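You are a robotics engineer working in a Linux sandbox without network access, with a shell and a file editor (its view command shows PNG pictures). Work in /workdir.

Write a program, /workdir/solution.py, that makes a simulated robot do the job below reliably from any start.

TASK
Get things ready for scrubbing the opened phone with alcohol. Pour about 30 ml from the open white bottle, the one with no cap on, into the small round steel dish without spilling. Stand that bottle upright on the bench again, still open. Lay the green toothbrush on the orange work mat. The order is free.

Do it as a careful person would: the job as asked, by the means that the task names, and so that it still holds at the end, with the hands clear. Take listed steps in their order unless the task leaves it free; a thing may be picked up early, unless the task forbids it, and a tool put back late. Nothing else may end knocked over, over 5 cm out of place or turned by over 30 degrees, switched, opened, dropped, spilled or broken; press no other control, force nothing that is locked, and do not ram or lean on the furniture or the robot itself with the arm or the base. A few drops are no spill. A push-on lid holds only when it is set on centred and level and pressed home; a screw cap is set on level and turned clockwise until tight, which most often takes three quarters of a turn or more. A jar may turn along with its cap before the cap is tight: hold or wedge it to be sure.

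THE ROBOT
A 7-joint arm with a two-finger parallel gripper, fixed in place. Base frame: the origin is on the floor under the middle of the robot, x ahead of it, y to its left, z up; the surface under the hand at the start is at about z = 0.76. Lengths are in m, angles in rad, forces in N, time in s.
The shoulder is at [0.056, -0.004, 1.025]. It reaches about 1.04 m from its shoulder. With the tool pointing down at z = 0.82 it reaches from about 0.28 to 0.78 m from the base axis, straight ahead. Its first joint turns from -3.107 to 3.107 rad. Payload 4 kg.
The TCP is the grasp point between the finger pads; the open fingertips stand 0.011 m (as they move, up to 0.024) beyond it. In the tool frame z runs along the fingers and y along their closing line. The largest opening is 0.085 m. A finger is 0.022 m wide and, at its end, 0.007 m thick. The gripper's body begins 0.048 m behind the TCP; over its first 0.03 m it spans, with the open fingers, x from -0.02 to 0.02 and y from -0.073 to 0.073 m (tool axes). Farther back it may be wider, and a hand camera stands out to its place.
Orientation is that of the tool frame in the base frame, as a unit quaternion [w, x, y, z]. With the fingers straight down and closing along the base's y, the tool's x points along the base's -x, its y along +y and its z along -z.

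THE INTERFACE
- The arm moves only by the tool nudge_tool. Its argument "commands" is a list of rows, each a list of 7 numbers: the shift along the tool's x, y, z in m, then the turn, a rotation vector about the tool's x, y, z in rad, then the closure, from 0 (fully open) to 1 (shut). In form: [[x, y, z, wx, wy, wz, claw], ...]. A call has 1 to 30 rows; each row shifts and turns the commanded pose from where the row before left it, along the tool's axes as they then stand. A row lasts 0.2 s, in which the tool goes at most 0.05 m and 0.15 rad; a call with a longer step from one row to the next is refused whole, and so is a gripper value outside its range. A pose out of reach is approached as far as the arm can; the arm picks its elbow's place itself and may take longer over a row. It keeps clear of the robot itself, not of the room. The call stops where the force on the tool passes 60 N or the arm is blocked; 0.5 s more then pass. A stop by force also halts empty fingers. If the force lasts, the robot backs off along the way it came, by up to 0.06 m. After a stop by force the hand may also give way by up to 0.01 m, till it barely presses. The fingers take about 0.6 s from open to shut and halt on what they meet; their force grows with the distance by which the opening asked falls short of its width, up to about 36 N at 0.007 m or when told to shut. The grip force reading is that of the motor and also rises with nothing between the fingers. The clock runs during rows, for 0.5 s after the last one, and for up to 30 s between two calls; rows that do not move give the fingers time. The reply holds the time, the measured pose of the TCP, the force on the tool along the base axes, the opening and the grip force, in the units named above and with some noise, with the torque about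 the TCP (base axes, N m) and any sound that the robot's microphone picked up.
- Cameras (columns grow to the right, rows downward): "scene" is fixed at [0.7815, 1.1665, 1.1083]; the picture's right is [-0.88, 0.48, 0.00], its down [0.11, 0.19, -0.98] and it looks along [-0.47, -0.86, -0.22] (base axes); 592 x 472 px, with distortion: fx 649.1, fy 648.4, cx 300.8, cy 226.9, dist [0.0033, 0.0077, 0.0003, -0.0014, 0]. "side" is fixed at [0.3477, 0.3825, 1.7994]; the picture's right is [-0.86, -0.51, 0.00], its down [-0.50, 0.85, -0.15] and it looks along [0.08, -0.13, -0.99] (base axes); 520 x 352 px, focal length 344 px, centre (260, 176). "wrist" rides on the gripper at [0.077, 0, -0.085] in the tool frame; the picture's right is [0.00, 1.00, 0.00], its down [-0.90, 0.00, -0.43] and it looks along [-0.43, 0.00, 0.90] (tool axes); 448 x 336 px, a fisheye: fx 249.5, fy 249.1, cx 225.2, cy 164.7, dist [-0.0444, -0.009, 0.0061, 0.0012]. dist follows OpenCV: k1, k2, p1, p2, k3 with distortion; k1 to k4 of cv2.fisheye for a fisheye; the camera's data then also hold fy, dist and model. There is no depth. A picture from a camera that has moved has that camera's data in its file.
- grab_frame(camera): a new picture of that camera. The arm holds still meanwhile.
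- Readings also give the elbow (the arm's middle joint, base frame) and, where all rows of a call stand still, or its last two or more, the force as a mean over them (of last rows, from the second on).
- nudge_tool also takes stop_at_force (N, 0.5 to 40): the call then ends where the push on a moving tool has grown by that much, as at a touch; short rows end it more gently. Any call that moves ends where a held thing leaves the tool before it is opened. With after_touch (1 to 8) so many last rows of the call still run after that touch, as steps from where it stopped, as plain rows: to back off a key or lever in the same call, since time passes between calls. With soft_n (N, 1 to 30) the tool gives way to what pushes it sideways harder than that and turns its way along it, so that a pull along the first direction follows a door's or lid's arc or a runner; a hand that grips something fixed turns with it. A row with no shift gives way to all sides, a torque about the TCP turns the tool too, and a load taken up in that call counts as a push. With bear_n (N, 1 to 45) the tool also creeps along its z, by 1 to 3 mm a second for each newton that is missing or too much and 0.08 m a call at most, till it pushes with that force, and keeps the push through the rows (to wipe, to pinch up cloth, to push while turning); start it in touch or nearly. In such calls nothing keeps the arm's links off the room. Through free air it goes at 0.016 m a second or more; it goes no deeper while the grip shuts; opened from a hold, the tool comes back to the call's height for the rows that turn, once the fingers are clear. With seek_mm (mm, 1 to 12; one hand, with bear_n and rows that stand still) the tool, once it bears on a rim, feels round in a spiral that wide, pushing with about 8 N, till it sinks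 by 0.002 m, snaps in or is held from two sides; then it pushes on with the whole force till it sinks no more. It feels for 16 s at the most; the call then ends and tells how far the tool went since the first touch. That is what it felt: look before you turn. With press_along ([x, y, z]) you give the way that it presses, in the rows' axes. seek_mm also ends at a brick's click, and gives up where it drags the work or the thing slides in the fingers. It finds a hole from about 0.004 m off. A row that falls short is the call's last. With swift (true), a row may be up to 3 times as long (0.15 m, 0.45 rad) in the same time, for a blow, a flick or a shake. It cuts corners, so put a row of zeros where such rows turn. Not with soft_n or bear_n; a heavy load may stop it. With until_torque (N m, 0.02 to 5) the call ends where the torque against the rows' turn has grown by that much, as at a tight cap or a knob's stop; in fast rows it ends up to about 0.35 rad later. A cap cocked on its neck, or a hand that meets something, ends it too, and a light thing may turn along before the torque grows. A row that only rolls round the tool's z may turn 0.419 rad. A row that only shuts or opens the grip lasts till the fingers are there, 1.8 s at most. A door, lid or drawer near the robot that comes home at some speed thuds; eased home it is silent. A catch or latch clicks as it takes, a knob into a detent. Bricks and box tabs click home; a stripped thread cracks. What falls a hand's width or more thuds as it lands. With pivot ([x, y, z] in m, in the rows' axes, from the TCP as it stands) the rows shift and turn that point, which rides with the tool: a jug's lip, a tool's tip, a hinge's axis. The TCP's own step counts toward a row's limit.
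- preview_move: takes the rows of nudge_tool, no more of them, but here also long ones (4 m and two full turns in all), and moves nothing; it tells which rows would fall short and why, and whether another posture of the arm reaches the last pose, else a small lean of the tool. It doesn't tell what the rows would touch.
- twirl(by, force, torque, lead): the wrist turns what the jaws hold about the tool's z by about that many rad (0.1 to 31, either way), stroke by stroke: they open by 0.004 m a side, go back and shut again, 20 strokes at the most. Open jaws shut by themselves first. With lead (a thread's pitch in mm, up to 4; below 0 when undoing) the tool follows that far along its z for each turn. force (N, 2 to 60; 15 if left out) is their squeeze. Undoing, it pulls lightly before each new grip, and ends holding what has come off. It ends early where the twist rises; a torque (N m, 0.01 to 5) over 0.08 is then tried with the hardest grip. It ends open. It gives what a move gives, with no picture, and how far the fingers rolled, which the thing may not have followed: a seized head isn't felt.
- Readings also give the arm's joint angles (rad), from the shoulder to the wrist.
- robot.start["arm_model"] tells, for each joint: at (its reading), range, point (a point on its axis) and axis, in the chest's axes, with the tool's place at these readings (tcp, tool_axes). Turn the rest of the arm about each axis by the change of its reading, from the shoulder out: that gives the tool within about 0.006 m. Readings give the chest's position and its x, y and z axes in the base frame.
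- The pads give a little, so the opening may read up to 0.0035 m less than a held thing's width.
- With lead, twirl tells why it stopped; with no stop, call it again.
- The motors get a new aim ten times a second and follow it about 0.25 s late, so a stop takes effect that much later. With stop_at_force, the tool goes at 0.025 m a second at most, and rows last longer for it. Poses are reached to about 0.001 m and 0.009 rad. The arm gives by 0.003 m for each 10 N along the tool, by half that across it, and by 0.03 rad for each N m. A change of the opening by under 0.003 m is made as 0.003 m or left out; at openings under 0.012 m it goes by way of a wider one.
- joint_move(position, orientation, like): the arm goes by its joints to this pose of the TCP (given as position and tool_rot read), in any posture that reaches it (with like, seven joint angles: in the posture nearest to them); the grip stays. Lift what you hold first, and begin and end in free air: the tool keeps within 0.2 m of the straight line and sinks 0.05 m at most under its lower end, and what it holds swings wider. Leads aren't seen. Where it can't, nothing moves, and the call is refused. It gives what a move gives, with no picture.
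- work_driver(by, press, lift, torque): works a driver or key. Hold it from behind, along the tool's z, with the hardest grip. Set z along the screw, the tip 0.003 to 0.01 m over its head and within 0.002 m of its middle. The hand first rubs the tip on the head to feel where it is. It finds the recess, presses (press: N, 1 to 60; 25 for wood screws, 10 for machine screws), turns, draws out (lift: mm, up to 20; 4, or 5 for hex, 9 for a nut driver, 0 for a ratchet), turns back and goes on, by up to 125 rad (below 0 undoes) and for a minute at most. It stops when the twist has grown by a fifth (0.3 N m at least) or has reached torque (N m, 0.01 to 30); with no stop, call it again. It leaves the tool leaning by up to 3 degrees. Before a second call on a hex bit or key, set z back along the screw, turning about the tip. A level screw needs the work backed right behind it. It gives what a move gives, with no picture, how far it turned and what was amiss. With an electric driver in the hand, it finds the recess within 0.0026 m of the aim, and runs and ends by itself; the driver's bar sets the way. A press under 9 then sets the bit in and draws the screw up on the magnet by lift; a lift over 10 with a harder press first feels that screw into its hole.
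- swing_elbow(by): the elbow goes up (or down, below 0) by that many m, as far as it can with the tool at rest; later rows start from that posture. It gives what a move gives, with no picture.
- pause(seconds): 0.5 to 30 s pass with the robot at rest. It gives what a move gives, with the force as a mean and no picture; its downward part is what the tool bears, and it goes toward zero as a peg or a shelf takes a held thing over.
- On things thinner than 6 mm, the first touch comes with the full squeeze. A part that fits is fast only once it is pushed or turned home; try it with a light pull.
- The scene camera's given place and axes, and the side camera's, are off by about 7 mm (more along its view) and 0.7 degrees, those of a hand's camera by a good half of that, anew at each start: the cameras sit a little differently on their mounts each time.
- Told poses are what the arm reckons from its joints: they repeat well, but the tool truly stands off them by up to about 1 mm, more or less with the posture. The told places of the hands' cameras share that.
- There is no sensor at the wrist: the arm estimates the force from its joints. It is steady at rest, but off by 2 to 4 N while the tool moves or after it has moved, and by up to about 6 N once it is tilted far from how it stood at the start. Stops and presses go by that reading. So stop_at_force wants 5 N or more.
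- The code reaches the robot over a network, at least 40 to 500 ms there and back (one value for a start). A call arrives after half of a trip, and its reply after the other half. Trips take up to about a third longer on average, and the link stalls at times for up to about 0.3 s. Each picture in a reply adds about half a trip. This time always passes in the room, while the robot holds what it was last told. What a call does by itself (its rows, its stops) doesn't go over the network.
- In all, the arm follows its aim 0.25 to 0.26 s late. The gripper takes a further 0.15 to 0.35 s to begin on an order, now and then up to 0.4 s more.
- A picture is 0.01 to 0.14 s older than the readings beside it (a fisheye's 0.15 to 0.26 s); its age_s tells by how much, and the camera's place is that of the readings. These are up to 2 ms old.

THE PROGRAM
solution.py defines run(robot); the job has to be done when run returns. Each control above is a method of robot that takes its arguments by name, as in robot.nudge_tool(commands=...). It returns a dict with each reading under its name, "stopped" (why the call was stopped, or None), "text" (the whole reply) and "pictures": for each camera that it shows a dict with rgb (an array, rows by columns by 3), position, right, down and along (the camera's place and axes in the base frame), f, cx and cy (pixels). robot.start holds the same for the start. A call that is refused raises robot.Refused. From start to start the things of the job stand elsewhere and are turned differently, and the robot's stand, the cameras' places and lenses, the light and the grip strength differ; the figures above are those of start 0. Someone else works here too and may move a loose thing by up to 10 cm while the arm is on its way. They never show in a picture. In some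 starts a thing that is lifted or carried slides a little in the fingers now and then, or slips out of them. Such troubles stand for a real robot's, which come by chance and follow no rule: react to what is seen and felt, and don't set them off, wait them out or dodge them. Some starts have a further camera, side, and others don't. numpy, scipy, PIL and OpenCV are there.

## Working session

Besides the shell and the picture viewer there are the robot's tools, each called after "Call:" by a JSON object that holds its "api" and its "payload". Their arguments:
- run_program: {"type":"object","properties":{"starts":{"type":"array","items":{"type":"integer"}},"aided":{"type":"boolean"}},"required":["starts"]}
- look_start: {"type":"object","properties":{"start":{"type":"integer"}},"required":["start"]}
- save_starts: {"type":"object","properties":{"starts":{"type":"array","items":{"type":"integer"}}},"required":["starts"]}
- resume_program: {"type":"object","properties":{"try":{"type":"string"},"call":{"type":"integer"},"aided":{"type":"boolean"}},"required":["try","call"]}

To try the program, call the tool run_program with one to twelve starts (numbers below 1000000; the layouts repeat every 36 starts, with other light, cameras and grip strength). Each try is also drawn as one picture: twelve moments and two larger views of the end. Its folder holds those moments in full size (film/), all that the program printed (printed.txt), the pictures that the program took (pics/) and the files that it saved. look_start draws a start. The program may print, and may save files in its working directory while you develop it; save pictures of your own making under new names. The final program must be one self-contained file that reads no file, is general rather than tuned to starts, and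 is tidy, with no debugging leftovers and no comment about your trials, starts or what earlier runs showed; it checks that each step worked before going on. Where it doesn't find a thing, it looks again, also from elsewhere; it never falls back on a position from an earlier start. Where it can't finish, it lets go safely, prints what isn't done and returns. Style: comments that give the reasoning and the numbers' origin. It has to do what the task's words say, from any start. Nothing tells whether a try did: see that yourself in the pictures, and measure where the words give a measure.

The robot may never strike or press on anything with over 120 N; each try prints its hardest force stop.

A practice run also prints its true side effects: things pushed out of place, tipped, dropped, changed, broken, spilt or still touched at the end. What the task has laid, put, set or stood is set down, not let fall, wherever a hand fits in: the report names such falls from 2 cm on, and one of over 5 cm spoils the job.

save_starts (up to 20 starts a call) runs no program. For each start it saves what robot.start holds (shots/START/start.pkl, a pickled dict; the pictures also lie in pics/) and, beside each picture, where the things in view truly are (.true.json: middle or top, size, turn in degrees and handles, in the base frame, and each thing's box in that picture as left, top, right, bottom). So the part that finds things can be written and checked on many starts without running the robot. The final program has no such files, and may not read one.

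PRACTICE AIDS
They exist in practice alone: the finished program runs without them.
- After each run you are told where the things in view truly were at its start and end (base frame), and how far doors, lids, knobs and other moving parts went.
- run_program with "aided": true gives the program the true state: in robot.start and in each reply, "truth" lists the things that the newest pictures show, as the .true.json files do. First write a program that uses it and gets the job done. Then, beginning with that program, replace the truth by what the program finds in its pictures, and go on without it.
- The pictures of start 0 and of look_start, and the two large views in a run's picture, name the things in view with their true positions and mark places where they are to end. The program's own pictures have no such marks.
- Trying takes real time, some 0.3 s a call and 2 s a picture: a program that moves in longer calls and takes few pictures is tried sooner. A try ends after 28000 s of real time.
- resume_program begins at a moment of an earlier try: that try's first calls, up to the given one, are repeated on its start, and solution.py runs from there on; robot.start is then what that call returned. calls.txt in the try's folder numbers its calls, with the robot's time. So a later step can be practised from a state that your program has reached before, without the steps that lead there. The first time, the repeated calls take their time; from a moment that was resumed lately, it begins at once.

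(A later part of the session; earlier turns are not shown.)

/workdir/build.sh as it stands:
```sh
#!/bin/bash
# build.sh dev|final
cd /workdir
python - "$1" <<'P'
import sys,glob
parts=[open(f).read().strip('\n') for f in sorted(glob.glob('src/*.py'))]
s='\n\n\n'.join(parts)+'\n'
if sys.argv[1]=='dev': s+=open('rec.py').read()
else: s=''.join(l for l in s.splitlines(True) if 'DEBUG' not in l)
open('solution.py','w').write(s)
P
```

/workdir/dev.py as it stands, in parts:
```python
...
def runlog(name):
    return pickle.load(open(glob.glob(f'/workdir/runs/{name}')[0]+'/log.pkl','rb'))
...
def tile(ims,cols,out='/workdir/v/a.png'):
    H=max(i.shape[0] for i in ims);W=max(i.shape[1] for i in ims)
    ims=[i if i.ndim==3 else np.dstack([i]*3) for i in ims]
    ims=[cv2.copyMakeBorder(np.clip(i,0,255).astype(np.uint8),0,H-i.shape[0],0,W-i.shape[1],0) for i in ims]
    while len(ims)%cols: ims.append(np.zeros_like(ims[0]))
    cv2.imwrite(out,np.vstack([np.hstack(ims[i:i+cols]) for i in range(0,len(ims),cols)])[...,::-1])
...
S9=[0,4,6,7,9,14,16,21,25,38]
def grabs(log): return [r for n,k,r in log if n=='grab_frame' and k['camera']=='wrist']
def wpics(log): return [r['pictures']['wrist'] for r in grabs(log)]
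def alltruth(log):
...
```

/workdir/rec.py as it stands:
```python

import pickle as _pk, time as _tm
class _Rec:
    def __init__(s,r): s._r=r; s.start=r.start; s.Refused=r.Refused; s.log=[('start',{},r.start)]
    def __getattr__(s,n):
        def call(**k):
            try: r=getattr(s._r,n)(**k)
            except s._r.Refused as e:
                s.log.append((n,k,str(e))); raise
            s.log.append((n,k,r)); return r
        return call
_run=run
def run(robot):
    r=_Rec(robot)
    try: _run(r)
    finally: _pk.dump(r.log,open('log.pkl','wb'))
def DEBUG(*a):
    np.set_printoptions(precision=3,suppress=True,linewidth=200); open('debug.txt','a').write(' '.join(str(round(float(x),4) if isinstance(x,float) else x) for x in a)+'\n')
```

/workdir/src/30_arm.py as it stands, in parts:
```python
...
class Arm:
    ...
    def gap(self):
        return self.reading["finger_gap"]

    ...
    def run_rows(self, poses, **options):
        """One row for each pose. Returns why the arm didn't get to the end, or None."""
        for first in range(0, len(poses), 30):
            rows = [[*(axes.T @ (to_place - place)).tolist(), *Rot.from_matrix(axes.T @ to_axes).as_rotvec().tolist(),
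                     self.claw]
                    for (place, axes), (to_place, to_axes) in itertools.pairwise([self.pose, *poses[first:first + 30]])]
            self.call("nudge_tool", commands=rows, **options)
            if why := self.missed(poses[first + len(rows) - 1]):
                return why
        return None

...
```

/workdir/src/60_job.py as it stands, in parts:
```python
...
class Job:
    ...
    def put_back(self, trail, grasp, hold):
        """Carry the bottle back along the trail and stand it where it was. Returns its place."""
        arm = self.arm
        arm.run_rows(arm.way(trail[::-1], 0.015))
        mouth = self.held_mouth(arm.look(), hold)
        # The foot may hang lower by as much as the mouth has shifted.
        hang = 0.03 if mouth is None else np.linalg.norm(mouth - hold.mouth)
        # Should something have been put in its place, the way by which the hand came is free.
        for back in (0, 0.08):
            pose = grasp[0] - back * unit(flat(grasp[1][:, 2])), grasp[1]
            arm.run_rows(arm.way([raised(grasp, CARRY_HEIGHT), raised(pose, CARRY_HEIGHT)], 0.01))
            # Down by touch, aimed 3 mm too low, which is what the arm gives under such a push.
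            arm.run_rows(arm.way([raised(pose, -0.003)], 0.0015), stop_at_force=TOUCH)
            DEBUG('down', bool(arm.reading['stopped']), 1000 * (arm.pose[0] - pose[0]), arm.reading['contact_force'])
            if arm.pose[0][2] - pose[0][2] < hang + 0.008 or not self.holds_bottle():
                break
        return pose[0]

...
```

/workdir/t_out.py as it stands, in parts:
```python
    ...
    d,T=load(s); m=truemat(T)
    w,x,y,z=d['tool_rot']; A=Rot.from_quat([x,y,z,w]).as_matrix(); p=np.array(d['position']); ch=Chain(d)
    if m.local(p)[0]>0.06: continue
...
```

Call:
{"api": "run_program", "payload": {"starts": [1010,1046,1028,1009,1034,14]}}

```text
start 1010: the program ran to its end; ended at 176 s after 94 calls; force stops 0; side effects: none; picture: runs/023_start1010/film.png
truly, at the start (base frame, m): alcohol refill bottle middle [0.568, 0.301, 0.817], turned 33.0 degrees; steel dish middle [0.438, 0.439, 0.771], turned -45.0 degrees; repair bench top [0.595, 0.396, 0.76], turned -45.0 degrees; cleaning toothbrush middle [0.374, 0.23, 0.766], turned -109.0 degrees; silicone work mat middle [0.25, 0.343, 0.761], turned -47.0 degrees; microscope boom middle [0.173, 0.562, 0.987], turned to -0.0 degrees (shut 0.0, open 40.0); ring light lead middle [0.068, 0.505, 0.916]; microscope head middle [0.133, 0.419, 1.034], slid to -0.0003 (shut -0.02, open 0.02); focus knob middle [0.264, 0.502, 0.995], turned to -2.5 degrees (shut -180.0, open 180.0); white usb plug middle [0.062, 0.503, 1.176], turned -45.0 degrees; red usb plug middle [0.046, 0.488, 1.176], turned -45.0 degrees; stereo microscope middle [0.022, 0.58, 0.94], turned -45.0 degrees; long white charging lead middle [0.03, 0.442, 0.832]; red charging lead middle [0.022, 0.438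, 0.838]; zoom knob middle [0.142, 0.349, 1.045], turned to 0.0 degrees (shut 0.0, open 270.0); short white charging lead middle [-0.028, 0.429, 0.88]
truly, at the end (base frame, m): alcohol refill bottle middle [0.569, 0.301, 0.817], turned 33.0 degrees; steel dish middle [0.438, 0.439, 0.771], turned -45.0 degrees; repair bench top [0.595, 0.396, 0.76], turned -45.0 degrees; cleaning toothbrush middle [0.298, 0.299, 0.767], turned -113.0 degrees; silicone work mat middle [0.25, 0.343, 0.761], turned -47.0 degrees; zoom knob middle [0.142, 0.349, 1.045], turned to 0.0 degrees (shut 0.0, open 270.0); phone main board middle [0.253, 0.329, 0.763], turned -28.0 degrees; charging board middle [0.303, 0.235, 0.763], turned -117.0 degrees; focus knob middle [0.264, 0.502, 0.995], turned to -2.5 degrees (shut -180.0, open 180.0); tin lid middle [0.379, 0.39, 0.77], turned -45.0 degrees; solder paste tin middle [0.379, 0.39, 0.766], turned -45.0 degrees; microscope head middle [0.133, 0.419, 1.034], slid to -0.0003 (shut -0.02, open 0.02); phone battery middle [0.203, 0.407, 0.766], turned -51.0 degrees; opened phone middle [0.192, 0.397, 0.765], turned -51.0 degrees; spout cap middle [0.399, 0.513, 0.867], turned -45.0 degrees; cotton scrap middle [0.323, 0.11, 0.761]
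truly, parts that move: microscope boom turns from 0 (shut) to 40 (open) degrees: -0 at the start, -0 to -0 on the way, -0 at the end; microscope head slides from -20 (shut) to 20 (open) mm: -0.3 at the start, -0.3 to -0.3 on the way, -0.3 at the end; focus knob turns from -180 (shut) to 180 (open) degrees: -2.5 at the start, -2.5 to -2.5 on the way, -2.5 at the end; zoom knob turns from 0 (shut) to 270 (open) degrees: 0 at the start, 0 to 0 on the way, 0 at the end; syringe plunger slides from 0 (shut) to 19 (open) mm: 0 at the start, 0 to 0 on the way, 0 at the end; heating plate dial turns from 0 (shut) to 180 (open) degrees: 0 at the start, 0 to 0 on the way, 0 at the end; heating plate button slides from 0 (shut) to 2 (open) mm: -0 at the start, -0 to -0 on the way, -0 at the end; bottle side slides from 0 (shut) to 5 (open) mm: -0 at the start, -0 to -0 on the way, -0 at the end
Poured 31 ml into the dish; the bottle stands on the bench again.
The toothbrush lies on the mat.

start 1046: the program ran to its end; ended at 188 s after 95 calls; force stops 0; side effects: none; picture: runs/023_start1046/film.png
truly, at the start (base frame, m): alcohol refill bottle middle [0.568, 0.301, 0.817], turned 33.0 degrees; steel dish middle [0.438, 0.439, 0.771], turned -45.0 degrees; repair bench top [0.595, 0.396, 0.76], turned -45.0 degrees; cleaning toothbrush middle [0.374, 0.23, 0.766], turned -109.0 degrees; silicone work mat middle [0.25, 0.343, 0.761], turned -47.0 degrees; microscope boom middle [0.173, 0.562, 0.987], turned to -0.0 degrees (shut 0.0, open 40.0); ring light lead middle [0.068, 0.505, 0.916]; focus knob middle [0.264, 0.502, 0.995], turned to -2.5 degrees (shut -180.0, open 180.0); microscope head middle [0.133, 0.419, 1.034], slid to -0.0003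 (shut -0.02, open 0.02); white usb plug middle [0.062, 0.503, 1.176], turned -45.0 degrees; red usb plug middle [0.046, 0.488, 1.176], turned -45.0 degrees; stereo microscope middle [0.022, 0.58, 0.94], turned -45.0 degrees; long white charging lead middle [0.03, 0.442, 0.832]; red charging lead middle [0.022, 0.438, 0.838]; zoom knob middle [0.142, 0.349, 1.045], turned to 0.0 degrees (shut 0.0, open 270.0); short white charging lead middle [-0.028, 0.429, 0.88]
truly, at the end (base frame, m): alcohol refill bottle middle [0.569, 0.301, 0.817], turned 31.0 degrees; steel dish middle [0.438, 0.439, 0.771], turned -45.0 degrees; repair bench top [0.595, 0.396, 0.76], turned -45.0 degrees; cleaning toothbrush middle [0.301, 0.288, 0.767], turned -117.0 degrees; silicone work mat middle [0.25, 0.343, 0.761], turned -47.0 degrees; charging board middle [0.303, 0.235, 0.763], turned -117.0 degrees; phone main board middle [0.253, 0.329, 0.763], turned -28.0 degrees; zoom knob middle [0.142, 0.349, 1.045], turned to 0.0 degrees (shut 0.0, open 270.0); tin lid middle [0.379, 0.39, 0.77], turned -45.0 degrees; focus knob middle [0.264, 0.502, 0.995], turned to -2.5 degrees (shut -180.0, open 180.0); solder paste tin middle [0.379, 0.39, 0.766], turned -45.0 degrees; microscope head middle [0.133, 0.419, 1.034], slid to -0.0003 (shut -0.02, open 0.02); phone battery middle [0.203, 0.407, 0.766], turned -51.0 degrees; opened phone middle [0.192, 0.397, 0.765], turned -51.0 degrees; cotton scrap middle [0.323, 0.11, 0.761]; syringe plunger middle [0.438, 0.157, 0.771], slid to 0.0 (shut 0.0, open 0.019)
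truly, parts that move: microscope boom turns from 0 (shut) to 40 (open) degrees: -0 at the start, -0 to -0 on the way, -0 at the end; focus knob turns from -180 (shut) to 180 (open) degrees: -2.5 at the start, -2.5 to -2.5 on the way, -2.5 at the end; microscope head slides from -20 (shut) to 20 (open) mm: -0.3 at the start, -0.3 to -0.3 on the way, -0.3 at the end; zoom knob turns from 0 (shut) to 270 (open) degrees: 0 at the start, 0 to 0 on the way, 0 at the end; syringe plunger slides from 0 (shut) to 19 (open) mm: 0 at the start, 0 to 0 on the way, 0 at the end; heating plate dial turns from 0 (shut) to 180 (open) degrees: 0 at the start, 0 to 0 on the way, 0 at the end; heating plate button slides from 0 (shut) to 2 (open) mm: -0 at the start, -0 to -0 on the way, -0 at the end; bottle side slides from 0 (shut) to 5 (open) mm: -0 at the start, -0 to -0 on the way, -0 at the end
Poured 30 ml into the dish; the bottle stands on the bench again.
The toothbrush lies on the mat.

start 1028: the program ran to its end; ended at 206 s after 94 calls; force stops 0; side effects: none; picture: runs/023_start1028/film.png
truly, at the start (base frame, m): alcohol refill bottle middle [0.545, 0.433, 0.817], turned 126.0 degrees; steel dish middle [0.475, 0.559, 0.771], turned -121.0 degrees; repair bench top [0.63, 0.501, 0.76], turned -45.0 degrees; cleaning toothbrush middle [0.409, 0.336, 0.766], turned -109.0 degrees; silicone work mat middle [0.285, 0.449, 0.761], turned -47.0 degrees; zoom knob middle [0.178, 0.455, 1.045], turned to 0.0 degrees (shut 0.0, open 270.0); microscope head middle [0.168, 0.525, 1.034], slid to -0.0003 (shut -0.02, open 0.02); short white charging lead middle [0.007, 0.535, 0.88]; white usb plug middle [0.016, 0.542, 1.176], turned -45.0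 degrees; cream usb plug middle [0.049, 0.561, 1.176], turned -45.0 degrees; red charging lead middle [0.058, 0.544, 0.838]; long white charging lead middle [0.065, 0.548, 0.832]; ring light lead middle [0.103, 0.611, 0.916]; cream charging lead middle [0.041, 0.537, 0.806]; red usb plug middle [0.082, 0.594, 1.176], turned -45.0 degrees; white usb plug middle [0.098, 0.61, 1.176], turned -45.0 degrees
truly, at the end (base frame, m): alcohol refill bottle middle [0.545, 0.435, 0.817], turned 126.0 degrees; steel dish middle [0.475, 0.559, 0.771], turned -121.0 degrees; repair bench top [0.63, 0.501, 0.76], turned -45.0 degrees; cleaning toothbrush middle [0.335, 0.393, 0.767], turned -117.0 degrees; silicone work mat middle [0.285, 0.449, 0.761], turned -47.0 degrees; charging board middle [0.339, 0.341, 0.763], turned -117.0 degrees; phone main board middle [0.289, 0.435, 0.763], turned -28.0 degrees; zoom knob middle [0.178, 0.455, 1.045], turned to 0.0 degrees (shut 0.0, open 270.0); tin lid middle [0.414, 0.496, 0.77], turned -45.0 degrees; focus knob middle [0.3, 0.608, 0.995], turned to -2.5 degrees (shut -180.0, open 180.0); solder paste tin middle [0.414, 0.496, 0.766], turned -45.0 degrees; microscope head middle [0.168, 0.525, 1.034], slid to -0.0003 (shut -0.02, open 0.02); phone battery middle [0.239, 0.513, 0.766], turned -51.0 degrees; opened phone middle [0.227, 0.503, 0.765], turned -51.0 degrees; cotton scrap middle [0.358, 0.216, 0.761]; syringe plunger middle [0.474, 0.263, 0.771], slid to 0.0 (shut 0.0, open 0.019)
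truly, parts that move: zoom knob turns from 0 (shut) to 270 (open) degrees: 0 at the start, 0 to 0 on the way, 0 at the end; microscope head slides from -20 (shut) to 20 (open) mm: -0.3 at the start, -0.3 to -0.3 on the way, -0.3 at the end; syringe plunger slides from 0 (shut) to 19 (open) mm: 0 at the start, 0 to 0 on the way, 0 at the end; focus knob turns from -180 (shut) to 180 (open) degrees: -2.5 at the start, -2.5 to -2.5 on the way, -2.5 at the end; heating plate dial turns from 0 (shut) to 180 (open) degrees: 0 at the start, 0 to 0 on the way, 0 at the end; heating plate button slides from 0 (shut) to 2 (open) mm: -0 at the start, -0 to -0 on the way, -0 at the end; bottle side slides from 0 (shut) to 5 (open) mm: -0 at the start, -0 to -0 on the way, -0 at the end
Poured 28 ml into the dish; the bottle stands on the bench again.
The toothbrush lies on the mat.

start 1009: the program ran to its end; ended at 204 s after 121 calls; force stops 0; side effects: none; picture: runs/023_start1009/film.png
truly, at the start (base frame, m): alcohol refill bottle middle [0.554, 0.44, 0.817], turned 163.0 degrees; steel dish middle [0.487, 0.541, 0.771], turned -19.0 degrees; repair bench top [0.63, 0.502, 0.76], turned -45.0 degrees; cleaning toothbrush middle [0.409, 0.336, 0.766], turned -109.0 degrees; silicone work mat middle [0.285, 0.449, 0.761], turned -47.0 degrees; zoom knob middle [0.177, 0.455, 1.045], turned to 0.0 degrees (shut 0.0, open 270.0); cream usb plug middle [0.049, 0.561, 1.176], turned -45.0 degrees; microscope head middle [0.168, 0.525, 1.034], slid to -0.0003 (shut -0.02, open 0.02); red usb plug middle [0.082, 0.594, 1.176], turned -45.0 degrees; white usb plug middle [0.097, 0.61, 1.176], turned -45.0 degrees; short white charging lead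 middle [0.007, 0.535, 0.88]; ring light lead middle [0.103, 0.611, 0.916]; red charging lead middle [0.057, 0.544, 0.838]; long white charging lead middle [0.065, 0.548, 0.832]; cream charging lead middle [0.041, 0.537, 0.806]; microscope boom middle [0.209, 0.668, 0.987], turned to -0.0 degrees (shut 0.0, open 40.0)
truly, at the end (base frame, m): alcohol refill bottle middle [0.552, 0.441, 0.817], turned 174.0 degrees; steel dish middle [0.487, 0.541, 0.771], turned -19.0 degrees; repair bench top [0.63, 0.502, 0.76], turned -45.0 degrees; cleaning toothbrush middle [0.333, 0.397, 0.767], turned -113.0 degrees; silicone work mat middle [0.285, 0.449, 0.761], turned -47.0 degrees; phone main board middle [0.288, 0.435, 0.763], turned -28.0 degrees; charging board middle [0.338, 0.341, 0.763], turned -117.0 degrees; zoom knob middle [0.177, 0.455, 1.045], turned to 0.0 degrees (shut 0.0, open 270.0); tin lid middle [0.414, 0.496, 0.77], turned -45.0 degrees; focus knob middle [0.299, 0.608, 0.995], turned to -2.5 degrees (shut -180.0, open 180.0); solder paste tin middle [0.414, 0.496, 0.766], turned -45.0 degrees; microscope head middle [0.168, 0.525, 1.034], slid to -0.0003 (shut -0.02, open 0.02); phone battery middle [0.239, 0.513, 0.766], turned -51.0 degrees; opened phone middle [0.227, 0.503, 0.765], turned -51.0 degrees; spout cap middle [0.435, 0.619, 0.867], turned -45.0 degrees; syringe plunger middle [0.473, 0.263, 0.771], slid to 0.0 (shut 0.0, open 0.019)
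truly, parts that move: zoom knob turns from 0 (shut) to 270 (open) degrees: 0 at the start, 0 to 0 on the way, 0 at the end; microscope head slides from -20 (shut) to 20 (open) mm: -0.3 at the start, -0.3 to -0.3 on the way, -0.3 at the end; microscope boom turns from 0 (shut) to 40 (open) degrees: -0 at the start, -0 to -0 on the way, -0 at the end; focus knob turns from -180 (shut) to 180 (open) degrees: -2.5 at the start, -2.5 to -2.5 on the way, -2.5 at the end; syringe plunger slides from 0 (shut) to 19 (open) mm: 0 at the start, 0 to 0 on the way, 0 at the end; heating plate dial turns from 0 (shut) to 180 (open) degrees: 0 at the start, 0 to 0 on the way, 0 at the end; heating plate button slides from 0 (shut) to 2 (open) mm: -0 at the start, -0 to -0 on the way, -0 at the end; bottle side slides from 0 (shut) to 5 (open) mm: -0 at the start, -0 to -0 on the way, -0 at the end
The bottle has shifted in the fingers; it is set down and taken anew.
Poured 32 ml into the dish; the bottle stands on the bench again.
The toothbrush lies on the mat.

start 1034: the program ran to its end; ended at 238 s after 163 calls; force stops 0; side effects: none; picture: runs/023_start1034/film.png
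truly, at the start (base frame, m): alcohol refill bottle middle [0.616, 0.339, 0.817], turned -172.0 degrees; steel dish middle [0.444, 0.436, 0.771], turned -65.0 degrees; repair bench top [0.701, 0.36, 0.76], turned -45.0 degrees; cleaning toothbrush middle [0.48, 0.195, 0.766], turned -109.0 degrees; silicone work mat middle [0.356, 0.308, 0.761], turned -47.0 degrees; zoom knob middle [0.246, 0.312, 1.044], turned to 0.0 degrees (shut 0.0, open 270.0); microscope head middle [0.237, 0.383, 1.033], slid to -0.0008 (shut -0.02, open 0.02); cream usb plug middle [0.119, 0.419, 1.176], turned -45.0 degrees; red usb plug middle [0.153, 0.453, 1.176], turned -45.0 degrees; white usb plug middle [0.086, 0.4, 1.176], turned -45.0 degrees; white usb plug middle [0.168, 0.468, 1.176], turned -45.0 degrees; focus knob middle [0.369, 0.465, 0.995], turned to -7.3 degrees (shut -180.0, open 180.0); microscope boom middle [0.279, 0.525, 0.987], turned to -0.5 degrees (shut 0.0, open 40.0); ring light lead middle [0.173, 0.47, 0.916]; short white charging lead middle [0.078, 0.393, 0.88]; red charging lead middle [0.128, 0.403, 0.838]
truly, at the end (base frame, m): alcohol refill bottle middle [0.614, 0.346, 0.817], turned -175.0 degrees; steel dish middle [0.444, 0.436, 0.771], turned -65.0 degrees; repair bench top [0.701, 0.36, 0.76], turned -45.0 degrees; cleaning toothbrush middle [0.406, 0.254, 0.767], turned -117.0 degrees; silicone work mat middle [0.356, 0.308, 0.761], turned -47.0 degrees; charging board middle [0.409, 0.2, 0.763], turned -117.0 degrees; phone main board middle [0.359, 0.293, 0.763], turned -28.0 degrees; zoom knob middle [0.246, 0.312, 1.044], turned to 0.0 degrees (shut 0.0, open 270.0); tin lid middle [0.485, 0.355, 0.77], turned -45.0 degrees; focus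 knob middle [0.369, 0.465, 0.995], turned to -7.3 degrees (shut -180.0, open 180.0); solder paste tin middle [0.485, 0.355, 0.766], turned -45.0 degrees; microscope head middle [0.237, 0.383, 1.033], slid to -0.0008 (shut -0.02, open 0.02); phone battery middle [0.309, 0.371, 0.766], turned -51.0 degrees; opened phone middle [0.298, 0.361, 0.765], turned -51.0 degrees; cotton scrap middle [0.429, 0.075, 0.761]; syringe plunger middle [0.544, 0.121, 0.771], slid to 0.0 (shut 0.0, open 0.019)
truly, parts that move: zoom knob turns from 0 (shut) to 270 (open) degrees: 0 at the start, 0 to 0 on the way, 0 at the end; microscope head slides from -20 (shut) to 20 (open) mm: -0.8 at the start, -0.8 to -0.8 on the way, -0.8 at the end; focus knob turns from -180 (shut) to 180 (open) degrees: -7.3 at the start, -7.3 to -7.3 on the way, -7.3 at the end; microscope boom turns from 0 (shut) to 40 (open) degrees: -0.5 at the start, -0.5 to -0.5 on the way, -0.5 at the end; syringe plunger slides from 0 (shut) to 19 (open) mm: 0 at the start, 0 to 0 on the way, 0 at the end; heating plate dial turns from 0 (shut) to 180 (open) degrees: 0 at the start, 0 to 0 on the way, 0 at the end; bottle side slides from 0 (shut) to 5 (open) mm: -0 at the start, -0 to -0 on the way, -0 at the end; tweezers leg turns from 0 (shut) to 5 (open) degrees: -0 at the start, -0 to -0 on the way, -0 at the end
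Looking again: there is no room to pour.
The bottle has shifted in the fingers; it is set down and taken anew.
The bottle has shifted in the fingers; it is set down and taken anew.
Poured 28 ml into the dish; the bottle stands on the bench again.
The toothbrush lies on the mat.

start 14: the program ran to its end; ended at 171 s after 94 calls; force stops 0; side effects: none; picture: runs/023_start14/film.png
truly, at the start (base frame, m): alcohol refill bottle middle [0.823, -0.099, 0.817], turned 172.0 degrees; steel dish middle [0.82, 0.05, 0.771], turned -90.0 degrees; repair bench top [0.9, -0.091, 0.76], turned -90.0 degrees; cleaning toothbrush middle [0.627, -0.052, 0.766], turned -154.0 degrees; silicone work mat middle [0.619, 0.115, 0.761], turned -92.0 degrees; white usb plug middle [0.494, 0.372, 1.176], turned -90.0 degrees; cream usb plug middle [0.531, 0.362, 1.176], turned -90.0 degrees; short white charging lead middle [0.483, 0.373, 0.88]; zoom knob middle [0.547, 0.196, 1.045], turned to 0.0 degrees (shut 0.0, open 270.0); red usb plug middle [0.578, 0.362, 1.176], turned -90.0 degrees; microscope head middle [0.59, 0.252, 1.034], slid to -0.0003 (shut -0.02, open 0.02); white usb plug middle [0.6, 0.362, 1.176], turned -90.0 degrees; red charging lead middle [0.526, 0.344, 0.838]; ring light lead middle [0.605, 0.359, 0.916]; long white charging lead middle [0.534, 0.341, 0.832]; cream charging lead middle [0.509, 0.351, 0.806]
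truly, at the end (base frame, m): alcohol refill bottle middle [0.821, -0.098, 0.817], turned 167.0 degrees; steel dish middle [0.82, 0.05, 0.771], turned -90.0 degrees; repair bench top [0.9, -0.091, 0.76], turned -90.0 degrees; cleaning toothbrush middle [0.616, 0.043, 0.767], turned -158.0 degrees; silicone work mat middle [0.619, 0.115, 0.761], turned -92.0 degrees; zoom knob middle [0.547, 0.196, 1.045], turned to 0.0 degrees (shut 0.0, open 270.0); charging board middle [0.581, 0.002, 0.763], turned -162.0 degrees; phone main board middle [0.611, 0.103, 0.763], turned -73.0 degrees; tin lid middle [0.743, 0.058, 0.77], turned -90.0 degrees; focus knob middle [0.742, 0.218, 0.995], turned to -2.5 degrees (shut -180.0, open 180.0); solder paste tin middle [0.743, 0.058, 0.766], turned -90.0 degrees; microscope head middle [0.59, 0.252, 1.034], slid to -0.0003 (shut -0.02, open 0.02); phone battery middle [0.631, 0.194, 0.766], turned -96.0 degrees; opened phone middle [0.616, 0.195, 0.765], turned -96.0 degrees; cotton scrap middle [0.506, -0.101, 0.761]; spout cap middle [0.845, 0.13, 0.867], turned -90.0 degrees
truly, parts that move: zoom knob turns from 0 (shut) to 270 (open) degrees: 0 at the start, 0 to 0 on the way, 0 at the end; microscope head slides from -20 (shut) to 20 (open) mm: -0.3 at the start, -0.3 to -0.3 on the way, -0.3 at the end; syringe plunger slides from 0 (shut) to 19 (open) mm: 0 at the start, 0 to 0 on the way, 0 at the end; focus knob turns from -180 (shut) to 180 (open) degrees: -2.5 at the start, -2.5 to -2.5 on the way, -2.5 at the end; heating plate dial turns from 0 (shut) to 180 (open) degrees: 0 at the start, 0 to 0 on the way, 0 at the end; heating plate button slides from 0 (shut) to 2 (open) mm: -0 at the start, -0 to -0 on the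 way, -0 at the end; bottle side slides from 0 (shut) to 5 (open) mm: -0 at the start, -0 to -0 on the way, -0 at the end
Poured 31 ml into the dish; the bottle stands on the bench again.
The toothbrush lies on the mat.
```

```bash
cd /workdir && for s in 1010 1046 1028 1009 1034 14; do echo == $s; grep -E '^(way|barred|refused|plan|brush|misfit|down|laid|travel)' runs/023_start$s/debug.txt | cut -c1-200; done; ls runs/023_start1034; cat runs/023_start1034/printed.txt
```

```text
== 1010
way 0.02 30 [-0.244  0.062  0.993]
travel 0.03 0.03
travel 0.03 0.03
travel 0.03 0.03
travel 0.03 0.03
misfit 0.0007
plan 0.0203 [ 80. 110.  30.] 1 [-0.191  1.226 -1.     0.701 -0.028  1.678  1.732]
travel 0.03 0.03
down False [ 0.822 -0.945  0.   ] [-1.0, -0.6, 7.9]
brush 0.0288 (1, 0) [-0.066  0.484 -1.     1.825  0.459  1.086  0.131]
travel 0.03 0.0145
laid None [ 0.001 -0.     0.   ]
== 1046
way 0.02 30 [-0.259  0.071  0.993]
travel 0.03 0.03
travel 0.03 0.03
travel 0.03 0.03
travel 0.03 0.03
misfit 0.0007
plan 0.0199 [55. 40. 30.] -1 [-0.494  0.997 -1.     1.372 -0.204  1.021  1.626]
travel 0.0007 -0.0048
down True [ 0.865 -0.557  0.2  ] [-1.7, -3.5, 2.1]
brush 0.0287 (1, 0) [-0.072  0.482 -1.     1.828  0.457  1.084  0.138]
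travel 0.001 -0.0029
laid None [ 0.  0. -0.]
== 1028
way 0.02 18 [-0.107 -0.218  1.017]
travel 0.03 0.03
travel 0.03 0.03
travel 0.03 0.03
travel 0.03 0.03
misfit 0.0008
plan 0.0207 [35. 30. 30.] -1 [-0.314  0.806 -1.     1.794 -0.511  0.301  1.511]
travel 0.0273 0.009
down True [ 0.45   0.712 -0.2  ] [1.1, 0.7, 1.2]
brush 0.0289 (1, 0) [ 0.204  0.708 -1.     1.51   0.612  1.261 -0.045]
travel 0.0246 0.0236
laid None [-0. -0.  0.]
== 1009
way 0.02 19 [-0.122 -0.234  1.123]
travel 0.03 0.03
travel 0.03 0.03
travel 0.03 0.03
travel 0.03 0.03
misfit 0.001
plan 0.0213 [-10.   5.  30.] -1 [ 0.172  0.654 -1.     2.068 -1.033 -0.822  1.09 ]
travel 0.03 0.03
down False [-0.181  0.273  1.2  ] [0.9, 1.3, 7.7]
down False [-0.626  0.335 -0.9  ] [-0.2, -1.1, 5.6]
brush 0.029 (1, 0) [ 0.204  0.706 -1.     1.513  0.611  1.26  -0.05 ]
travel 0.03 -0.013
laid None [-0.    -0.    -0.001]
== 1034
way 0.085 17 [-0.101 -0.105  1.122]
travel 0.03 0.03
travel 0.03 0.03
travel 0.03 0.03
travel 0.03 0.03
misfit 0.0009
plan -0.0101 [ 70. 105.  30.] 1 [-0.163  1.233 -1.     0.674 -0.04   1.548  1.628]
travel 0.03 0.03
travel 0.03 0.03
travel 0.03 0.03
travel 0.03 0.03
plan 0.0034 [ 70. 105.  20.] 1 [-0.163  1.233 -1.     0.674 -0.04   1.548  1.628]
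travel 0.03 0.03
down True [ 0.224  0.195 35.7  ] [0.0, 0.5, -0.7]
down True [1.008 0.801 3.7  ] [-0.8, 1.0, -1.4]
down True [ 0.897 -0.425  4.9  ] [-3.0, 1.1, 0.8]
brush 0.0288 (1, 0) [-0.166  0.655 -1.     1.594  0.579  1.216  0.287]
travel 0.03 0.013
laid None [-0.     0.001 -0.   ]
== 14
way 0.02 27 [-0.22  -0.276  1.075]
travel 0.03 0.03
travel 0.03 0.03
travel 0.03 0.03
travel 0.03 0.03
misfit 0.0009
plan 0.0208 [-10.   0.  30.] -1 [-0.657  0.839 -1.     1.732 -1.11  -0.723  1.434]
travel 0.03 0.03
down True [-1.087  0.227  2.4  ] [0.4, -0.1, -1.0]
brush 0.0291 (1, 0) [-0.524  0.885 -1.     1.172  0.718  1.431  0.075]
travel 0.03 -0.013
laid None [-0.  0.  0.]
calls.txt
debug.txt
film
film.png
log.pkl
pics
printed.txt
solution.py
Looking again: there is no room to pour.
The bottle has shifted in the fingers; it is set down and taken anew.
The bottle has shifted in the fingers; it is set down and taken anew.
Poured 28 ml into the dish; the bottle stands on the bench again.
The toothbrush lies on the mat.
```

View /workdir/runs/023_start1034/film.png

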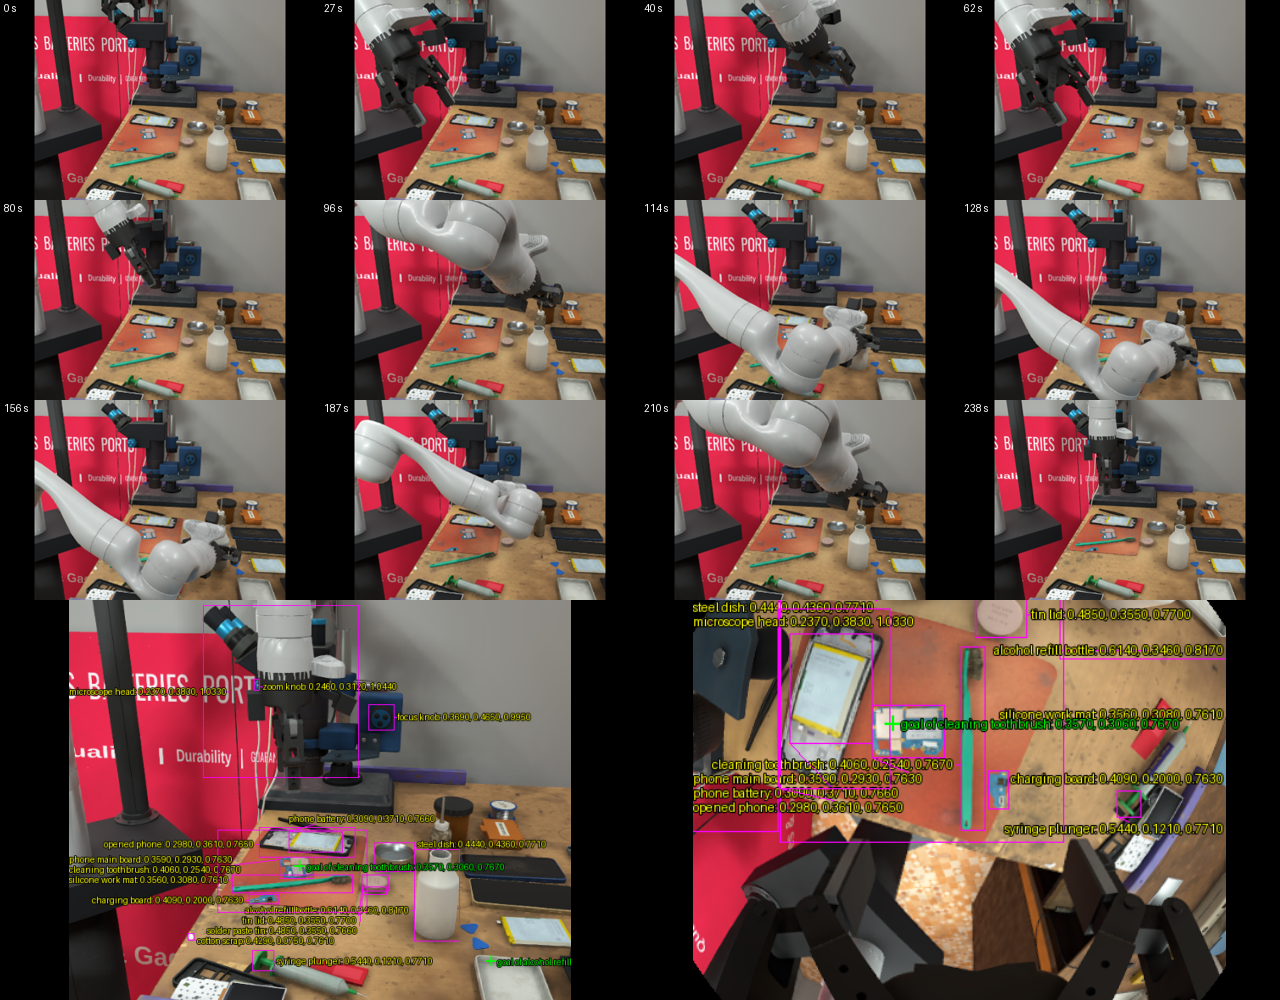

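```bash
cd /workdir && grep -vE '^(rim|fall|travel)' runs/023_start1034/debug.txt | cut -c1-200; python - <<'P'
exec(open('dev.py').read())
log=runlog('023_start1034')
ims=[]
for i,(n,k,r) in enumerate(log):
    if 80<i<112 and isinstance(r,dict): print(i,n,len(k.get('commands',[])),r['clock'],r['position'],r['contact_force'],r['finger_gap'],str(r.get('stopped'))[:50])
    if n=='grab_frame' and 84<i<112: ims.append(cv2.putText(r['pictures']['wrist']['rgb'].copy(),str(i),(10,30),0,1,(255,0,0),2))
tile(ims,3)
P
```

```text
way 0.085 17 [-0.101 -0.105  1.122]
misfit 0.0009
bottle 0.7991
dish 0.5622
plan -0.0101 [ 70. 105.  30.] 1 [-0.163  1.233 -1.     0.674 -0.04   1.548  1.628]
bottle 0.7967
dish 0.5699
plan 0.0034 [ 70. 105.  20.] 1 [-0.163  1.233 -1.     0.674 -0.04   1.548  1.628]
level 0.8745 82.3906
level 0.8745 83.4041
held [-0.04   0.204 -0.066] 0.0515
held [-32.661   0.737  19.169] 0.0512
held [-32.545   0.116  19.104] 0.0512
down True [ 0.224  0.195 35.7  ] [0.0, 0.5, -0.7]
level 0.8743 82.3906
level 0.8745 82.8973
held [-1.076 -0.026  0.793] 0.0512
held [-0.742 -0.005  0.408] 0.0512
held [-4.528  0.158 -2.363] 0.0512
held [-4.751  0.203 -2.804] 0.0512
down True [1.008 0.801 3.7  ] [-0.8, 1.0, -1.4]
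level 0.8743 82.3906
level 0.8743 82.3906
held [-0.647  0.296  0.414] 0.0512
held [-0.926  0.377  0.25 ] 0.0512
held [-0.65   0.218  0.629] 0.0512
held [-0.45   1.079  0.519] 0.0512
dishfit 0.7761 [ 0.002 -0.001  0.   ]
top 91.6919
held [-5.309  0.178 -5.934] 0.0512
down True [ 0.897 -0.425  4.9  ] [-3.0, 1.1, 0.8]
level 0.8744 55.0284
level 0.8745 54.015
brush 0.0288 (1, 0) [-0.166  0.655 -1.     1.594  0.579  1.216  0.287]
gap 0.0112
gap 0.0112
laid None [-0.     0.001 -0.   ]Traceback (most recent call last):
  File "<stdin>", line 5, in <module>
KeyError: 'clock'
```

```bash
cd /workdir && cat > fault.py <<'P'

# fault injection: first findings are off, as if things had been moved after the survey; no side camera
def _once(f, change):
    n=[0]
    def g(*a):
        r=f(*a); n[0]+=1
        return change(r,n[0]) if r is not None else r
    return g
find_bottle=_once(find_bottle, lambda r,n: r+np.array([0.03,-0.02,0]) if n==1 else r)
find_dish=_once(find_dish, lambda r,n: r+np.array([0.015,-0.02,0]) if n==2 else r)
find_brush=_once(find_brush, lambda r,n: (r[0]+np.array([0.02,0.02,0]),r[1]) if n==1 else r)
_run2=run
def run(robot):
    robot.start['pictures'].pop('side',None)
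    _run2(robot)
P
./build.sh dev; cat fault.py >> solution.py; cat t_moved.py
```

```text
exec(open('dev.py').read())
import os
for d in sorted(glob.glob('runs/01[4-9]*')+glob.glob('runs/0[2-9]*')):
    if not os.path.exists(d+'/log.pkl'): continue
    log=pickle.load(open(d+'/log.pkl','rb'))
    P=log[0][2]['pictures']
    mat=find_mat([View(P['scene']),View(P['wrist'])])
    out=[]
    for n,k,r in log:
        if n=='nudge_tool' and len(k['commands'])==1 and k['commands'][0][6]==1 and not any(k['commands'][0][:6]):
            out.append((mat.local(np.array(r['position']))[:2]).round(3).tolist())
    print(d,out[0],out[-1],len(out), [ (n,r) for n,k,r in log if isinstance(r,str)], set(r.get('sound') for n,k,r in log if isinstance(r,dict)))
```

Call:
{"api": "run_program", "payload": {"starts": [1046,1028,1004]}}

```text
start 1046: the program ran to its end; ended at 613 s after 372 calls; force stops 0; side effects: none; picture: runs/024_start1046/film.png
truly, at the start (base frame, m): alcohol refill bottle middle [0.568, 0.301, 0.817], turned 33.0 degrees; steel dish middle [0.438, 0.439, 0.771], turned -45.0 degrees; repair bench top [0.595, 0.396, 0.76], turned -45.0 degrees; cleaning toothbrush middle [0.374, 0.23, 0.766], turned -109.0 degrees; silicone work mat middle [0.25, 0.343, 0.761], turned -47.0 degrees; microscope boom middle [0.173, 0.562, 0.987], turned to -0.0 degrees (shut 0.0, open 40.0); ring light lead middle [0.068, 0.505, 0.916]; focus knob middle [0.264, 0.502, 0.995], turned to -2.5 degrees (shut -180.0, open 180.0); microscope head middle [0.133, 0.419, 1.034], slid to -0.0003 (shut -0.02, open 0.02); white usb plug middle [0.062, 0.503, 1.176], turned -45.0 degrees; red usb plug middle [0.046, 0.488, 1.176], turned -45.0 degrees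; stereo microscope middle [0.022, 0.58, 0.94], turned -45.0 degrees; long white charging lead middle [0.03, 0.442, 0.832]; red charging lead middle [0.022, 0.438, 0.838]; zoom knob middle [0.142, 0.349, 1.045], turned to 0.0 degrees (shut 0.0, open 270.0); short white charging lead middle [-0.028, 0.429, 0.88]
truly, at the end (base frame, m): alcohol refill bottle middle [0.57, 0.298, 0.817], turned 26.0 degrees; steel dish middle [0.438, 0.439, 0.771], turned -45.0 degrees; repair bench top [0.595, 0.396, 0.76], turned -45.0 degrees; cleaning toothbrush middle [0.303, 0.286, 0.767], turned -117.0 degrees; silicone work mat middle [0.25, 0.343, 0.761], turned -47.0 degrees; charging board middle [0.303, 0.235, 0.763], turned -117.0 degrees; phone main board middle [0.253, 0.329, 0.763], turned -28.0 degrees; zoom knob middle [0.142, 0.349, 1.045], turned to 0.0 degrees (shut 0.0, open 270.0); tin lid middle [0.379, 0.39, 0.77], turned -45.0 degrees; solder paste tin middle [0.379, 0.39, 0.766], turned -45.0 degrees; focus knob middle [0.264, 0.502, 0.995], turned to -2.5 degrees (shut -180.0, open 180.0); microscope head middle [0.133, 0.419, 1.034], slid to -0.0003 (shut -0.02, open 0.02); phone battery middle [0.203, 0.407, 0.766], turned -51.0 degrees; opened phone middle [0.192, 0.397, 0.765], turned -51.0 degrees; cotton scrap middle [0.323, 0.11, 0.761]; syringe plunger middle [0.438, 0.157, 0.771], slid to 0.0 (shut 0.0, open 0.019)
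truly, parts that move: microscope boom turns from 0 (shut) to 40 (open) degrees: -0 at the start, -0 to -0 on the way, -0 at the end; focus knob turns from -180 (shut) to 180 (open) degrees: -2.5 at the start, -2.5 to -2.5 on the way, -2.5 at the end; microscope head slides from -20 (shut) to 20 (open) mm: -0.3 at the start, -0.3 to -0.3 on the way, -0.3 at the end; zoom knob turns from 0 (shut) to 270 (open) degrees: 0 at the start, 0 to 0 on the way, 0 at the end; syringe plunger slides from 0 (shut) to 19 (open) mm: 0 at the start, 0 to 0 on the way, 0 at the end; heating plate dial turns from 0 (shut) to 180 (open) degrees: 0 at the start, 0 to 0 on the way, 0 at the end; bottle side slides from 0 (shut) to 5 (open) mm: -0 at the start, -0 to -0 on the way, -0 at the end; heating plate button slides from 0 (shut) to 2 (open) mm: -0 at the start, -0 to -0 on the way, -0 at the end
Looking again: there is no room to pour.
Looking again: the dish isn't where it was.
The bottle has shifted in the fingers; it is set down and taken anew.
The bottle has shifted in the fingers; it is set down and taken anew.
The bottle has shifted in the fingers; it is set down and taken anew.
The bottle has shifted in the fingers; it is set down and taken anew.
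The bottle has shifted in the fingers; it is set down and taken anew.
Looking again: the dish still hasn't got enough.
Poured 28 ml into the dish; the bottle stands on the bench again.
Looking again: the toothbrush has been moved.
The toothbrush lies on the mat.

start 1028: the program ran to its end; ended at 448 s after 223 calls; force stops 0; side effects: none; picture: runs/024_start1028/film.png
truly, at the start (base frame, m): alcohol refill bottle middle [0.545, 0.433, 0.817], turned 126.0 degrees; steel dish middle [0.475, 0.559, 0.771], turned -121.0 degrees; repair bench top [0.63, 0.501, 0.76], turned -45.0 degrees; cleaning toothbrush middle [0.409, 0.336, 0.766], turned -109.0 degrees; silicone work mat middle [0.285, 0.449, 0.761], turned -47.0 degrees; zoom knob middle [0.178, 0.455, 1.045], turned to 0.0 degrees (shut 0.0, open 270.0); microscope head middle [0.168, 0.525, 1.034], slid to -0.0003 (shut -0.02, open 0.02); short white charging lead middle [0.007, 0.535, 0.88]; white usb plug middle [0.016, 0.542, 1.176], turned -45.0 degrees; cream usb plug middle [0.049, 0.561, 1.176], turned -45.0 degrees; red charging lead middle [0.058, 0.544, 0.838]; long white charging lead middle [0.065, 0.548, 0.832]; ring light lead middle [0.103, 0.611, 0.916]; cream charging lead middle [0.041, 0.537, 0.806]; red usb plug middle [0.082, 0.594, 1.176], turned -45.0 degrees; white usb plug middle [0.098, 0.61, 1.176], turned -45.0 degrees
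truly, at the end (base frame, m): alcohol refill bottle middle [0.543, 0.435, 0.817], turned 128.0 degrees; steel dish middle [0.475, 0.559, 0.771], turned -121.0 degrees; repair bench top [0.63, 0.501, 0.76], turned -45.0 degrees; cleaning toothbrush middle [0.335, 0.393, 0.767], turned -117.0 degrees; silicone work mat middle [0.285, 0.449, 0.761], turned -47.0 degrees; charging board middle [0.339, 0.341, 0.763], turned -117.0 degrees; phone main board middle [0.289, 0.435, 0.763], turned -28.0 degrees; zoom knob middle [0.178, 0.455, 1.045], turned to 0.0 degrees (shut 0.0, open 270.0); tin lid middle [0.414, 0.496, 0.77], turned -45.0 degrees; focus knob middle [0.3, 0.608, 0.995], turned to -2.5 degrees (shut -180.0, open 180.0); solder paste tin middle [0.414, 0.496, 0.766], turned -45.0 degrees; microscope head middle [0.168, 0.525, 1.034], slid to -0.0003 (shut -0.02, open 0.02); phone battery middle [0.239, 0.513, 0.766], turned -51.0 degrees; opened phone middle [0.227, 0.503, 0.765], turned -51.0 degrees; cotton scrap middle [0.358, 0.216, 0.761]; syringe plunger middle [0.474, 0.263, 0.771], slid to 0.0 (shut 0.0, open 0.019)
truly, parts that move: zoom knob turns from 0 (shut) to 270 (open) degrees: 0 at the start, 0 to 0 on the way, 0 at the end; microscope head slides from -20 (shut) to 20 (open) mm: -0.3 at the start, -0.3 to -0.3 on the way, -0.3 at the end; syringe plunger slides from 0 (shut) to 19 (open) mm: 0 at the start, 0 to 0 on the way, 0 at the end; focus knob turns from -180 (shut) to 180 (open) degrees: -2.5 at the start, -2.5 to -2.5 on the way, -2.5 at the end; heating plate dial turns from 0 (shut) to 180 (open) degrees: 0 at the start, 0 to 0 on the way, 0 at the end; bottle side slides from 0 (shut) to 5 (open) mm: -0 at the start, -0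 to -0 on the way, -0 at the end; heating plate button slides from 0 (shut) to 2 (open) mm: -0 at the start, -0 to -0 on the way, -0 at the end
Looking again: there is no room to pour.
Looking again: the dish isn't where it was.
Poured 31 ml into the dish; the bottle stands on the bench again.
Looking again: the toothbrush has been moved.
The toothbrush lies on the mat.

start 1004: the program ran to its end; ended at 509 s after 290 calls; force stops 0; side effects: alcohol refill tipped; spilled 59 ml or g; something was spilt; picture: runs/024_start1004/film.png
truly, at the start (base frame, m): alcohol refill bottle middle [0.525, 0.387, 0.817], turned 49.0 degrees; steel dish middle [0.342, 0.538, 0.771], turned 29.0 degrees; repair bench top [0.594, 0.466, 0.76], turned -45.0 degrees; cleaning toothbrush middle [0.374, 0.301, 0.766], turned -109.0 degrees; silicone work mat middle [0.25, 0.414, 0.761], turned -47.0 degrees; white usb plug middle [-0.02, 0.506, 1.176], turned -45.0 degrees; cream usb plug middle [0.013, 0.525, 1.176], turned -45.0 degrees; red usb plug middle [0.046, 0.559, 1.176], turned -45.0 degrees; white usb plug middle [0.062, 0.574, 1.176], turned -45.0 degrees; zoom knob middle [0.142, 0.419, 1.045], turned to 0.0 degrees (shut 0.0, open 270.0); microscope head middle [0.133, 0.49, 1.034], slid to -0.0003 (shut -0.02, open 0.02); short white charging lead middle [-0.028, 0.499, 0.88]; ring light lead middle [0.068, 0.576, 0.916]; microscope boom middle [0.173, 0.633, 0.987], turned to -0.0 degrees (shut 0.0, open 40.0); focus knob middle [0.264, 0.573, 0.995], turned to -2.5 degrees (shut -180.0, open 180.0); red charging lead middle [0.022, 0.509, 0.838]
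truly, at the end (base frame, m): alcohol refill bottle middle [0.317, 0.455, 0.788], turned 61.0 degrees; steel dish middle [0.341, 0.542, 0.771], turned 27.0 degrees; repair bench top [0.594, 0.466, 0.76], turned -45.0 degrees; cleaning toothbrush middle [0.306, 0.351, 0.767], turned -147.0 degrees; silicone work mat middle [0.25, 0.414, 0.761], turned -47.0 degrees; charging board middle [0.303, 0.306, 0.763], turned -117.0 degrees; phone main board middle [0.253, 0.399, 0.763], turned -28.0 degrees; zoom knob middle [0.142, 0.419, 1.045], turned to 0.0 degrees (shut 0.0, open 270.0); tin lid middle [0.341, 0.491, 0.77], turned -40.0 degrees; focus knob middle [0.264, 0.573, 0.995], turned to -2.5 degrees (shut -180.0, open 180.0); solder paste tin middle [0.341, 0.491, 0.766], turned -40.0 degrees; microscope head middle [0.133, 0.49, 1.034], slid to -0.0003 (shut -0.02, open 0.02); phone battery middle [0.203, 0.477, 0.766], turned -51.0 degrees; opened phone middle [0.191, 0.467, 0.765], turned -51.0 degrees; cotton scrap middle [0.323, 0.181, 0.761]; syringe plunger middle [0.438, 0.228, 0.771], slid to 0.0 (shut 0.0, open 0.019)
truly, parts that move: zoom knob turns from 0 (shut) to 270 (open) degrees: 0 at the start, 0 to 0 on the way, 0 at the end; microscope head slides from -20 (shut) to 20 (open) mm: -0.3 at the start, -0.3 to -0.3 on the way, -0.3 at the end; microscope boom turns from 0 (shut) to 40 (open) degrees: -0 at the start, -0 to -0 on the way, -0 at the end; focus knob turns from -180 (shut) to 180 (open) degrees: -2.5 at the start, -2.5 to -2.5 on the way, -2.5 at the end; syringe plunger slides from 0 (shut) to 19 (open) mm: 0 at the start, 0 to 0 on the way, 0 at the end; heating plate dial turns from 0 (shut) to 180 (open) degrees: 0 at the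 start, 0 to 0 on the way, 0 at the end; heating plate button slides from 0 (shut) to 2 (open) mm: -0 at the start, -0 to -0 on the way, -0 at the end; bottle side slides from 0 (shut) to 5 (open) mm: -0 at the start, -0 to -0 on the way, -0 at the end
Looking again: there is no room to pour.
The bottle has shifted in the fingers; it is set down and taken anew.
Looking again: the dish isn't where it was.
The bottle has shifted in the fingers; it is set down and taken anew.
Looking again: the bottle isn't standing where it was.
Looking again: the open bottle isn't to be seen.
Looking again: the open bottle isn't to be seen.
Not done: the pour (0 ml measured so far).
Looking again: the toothbrush has been moved.
The toothbrush lies on the mat.
```

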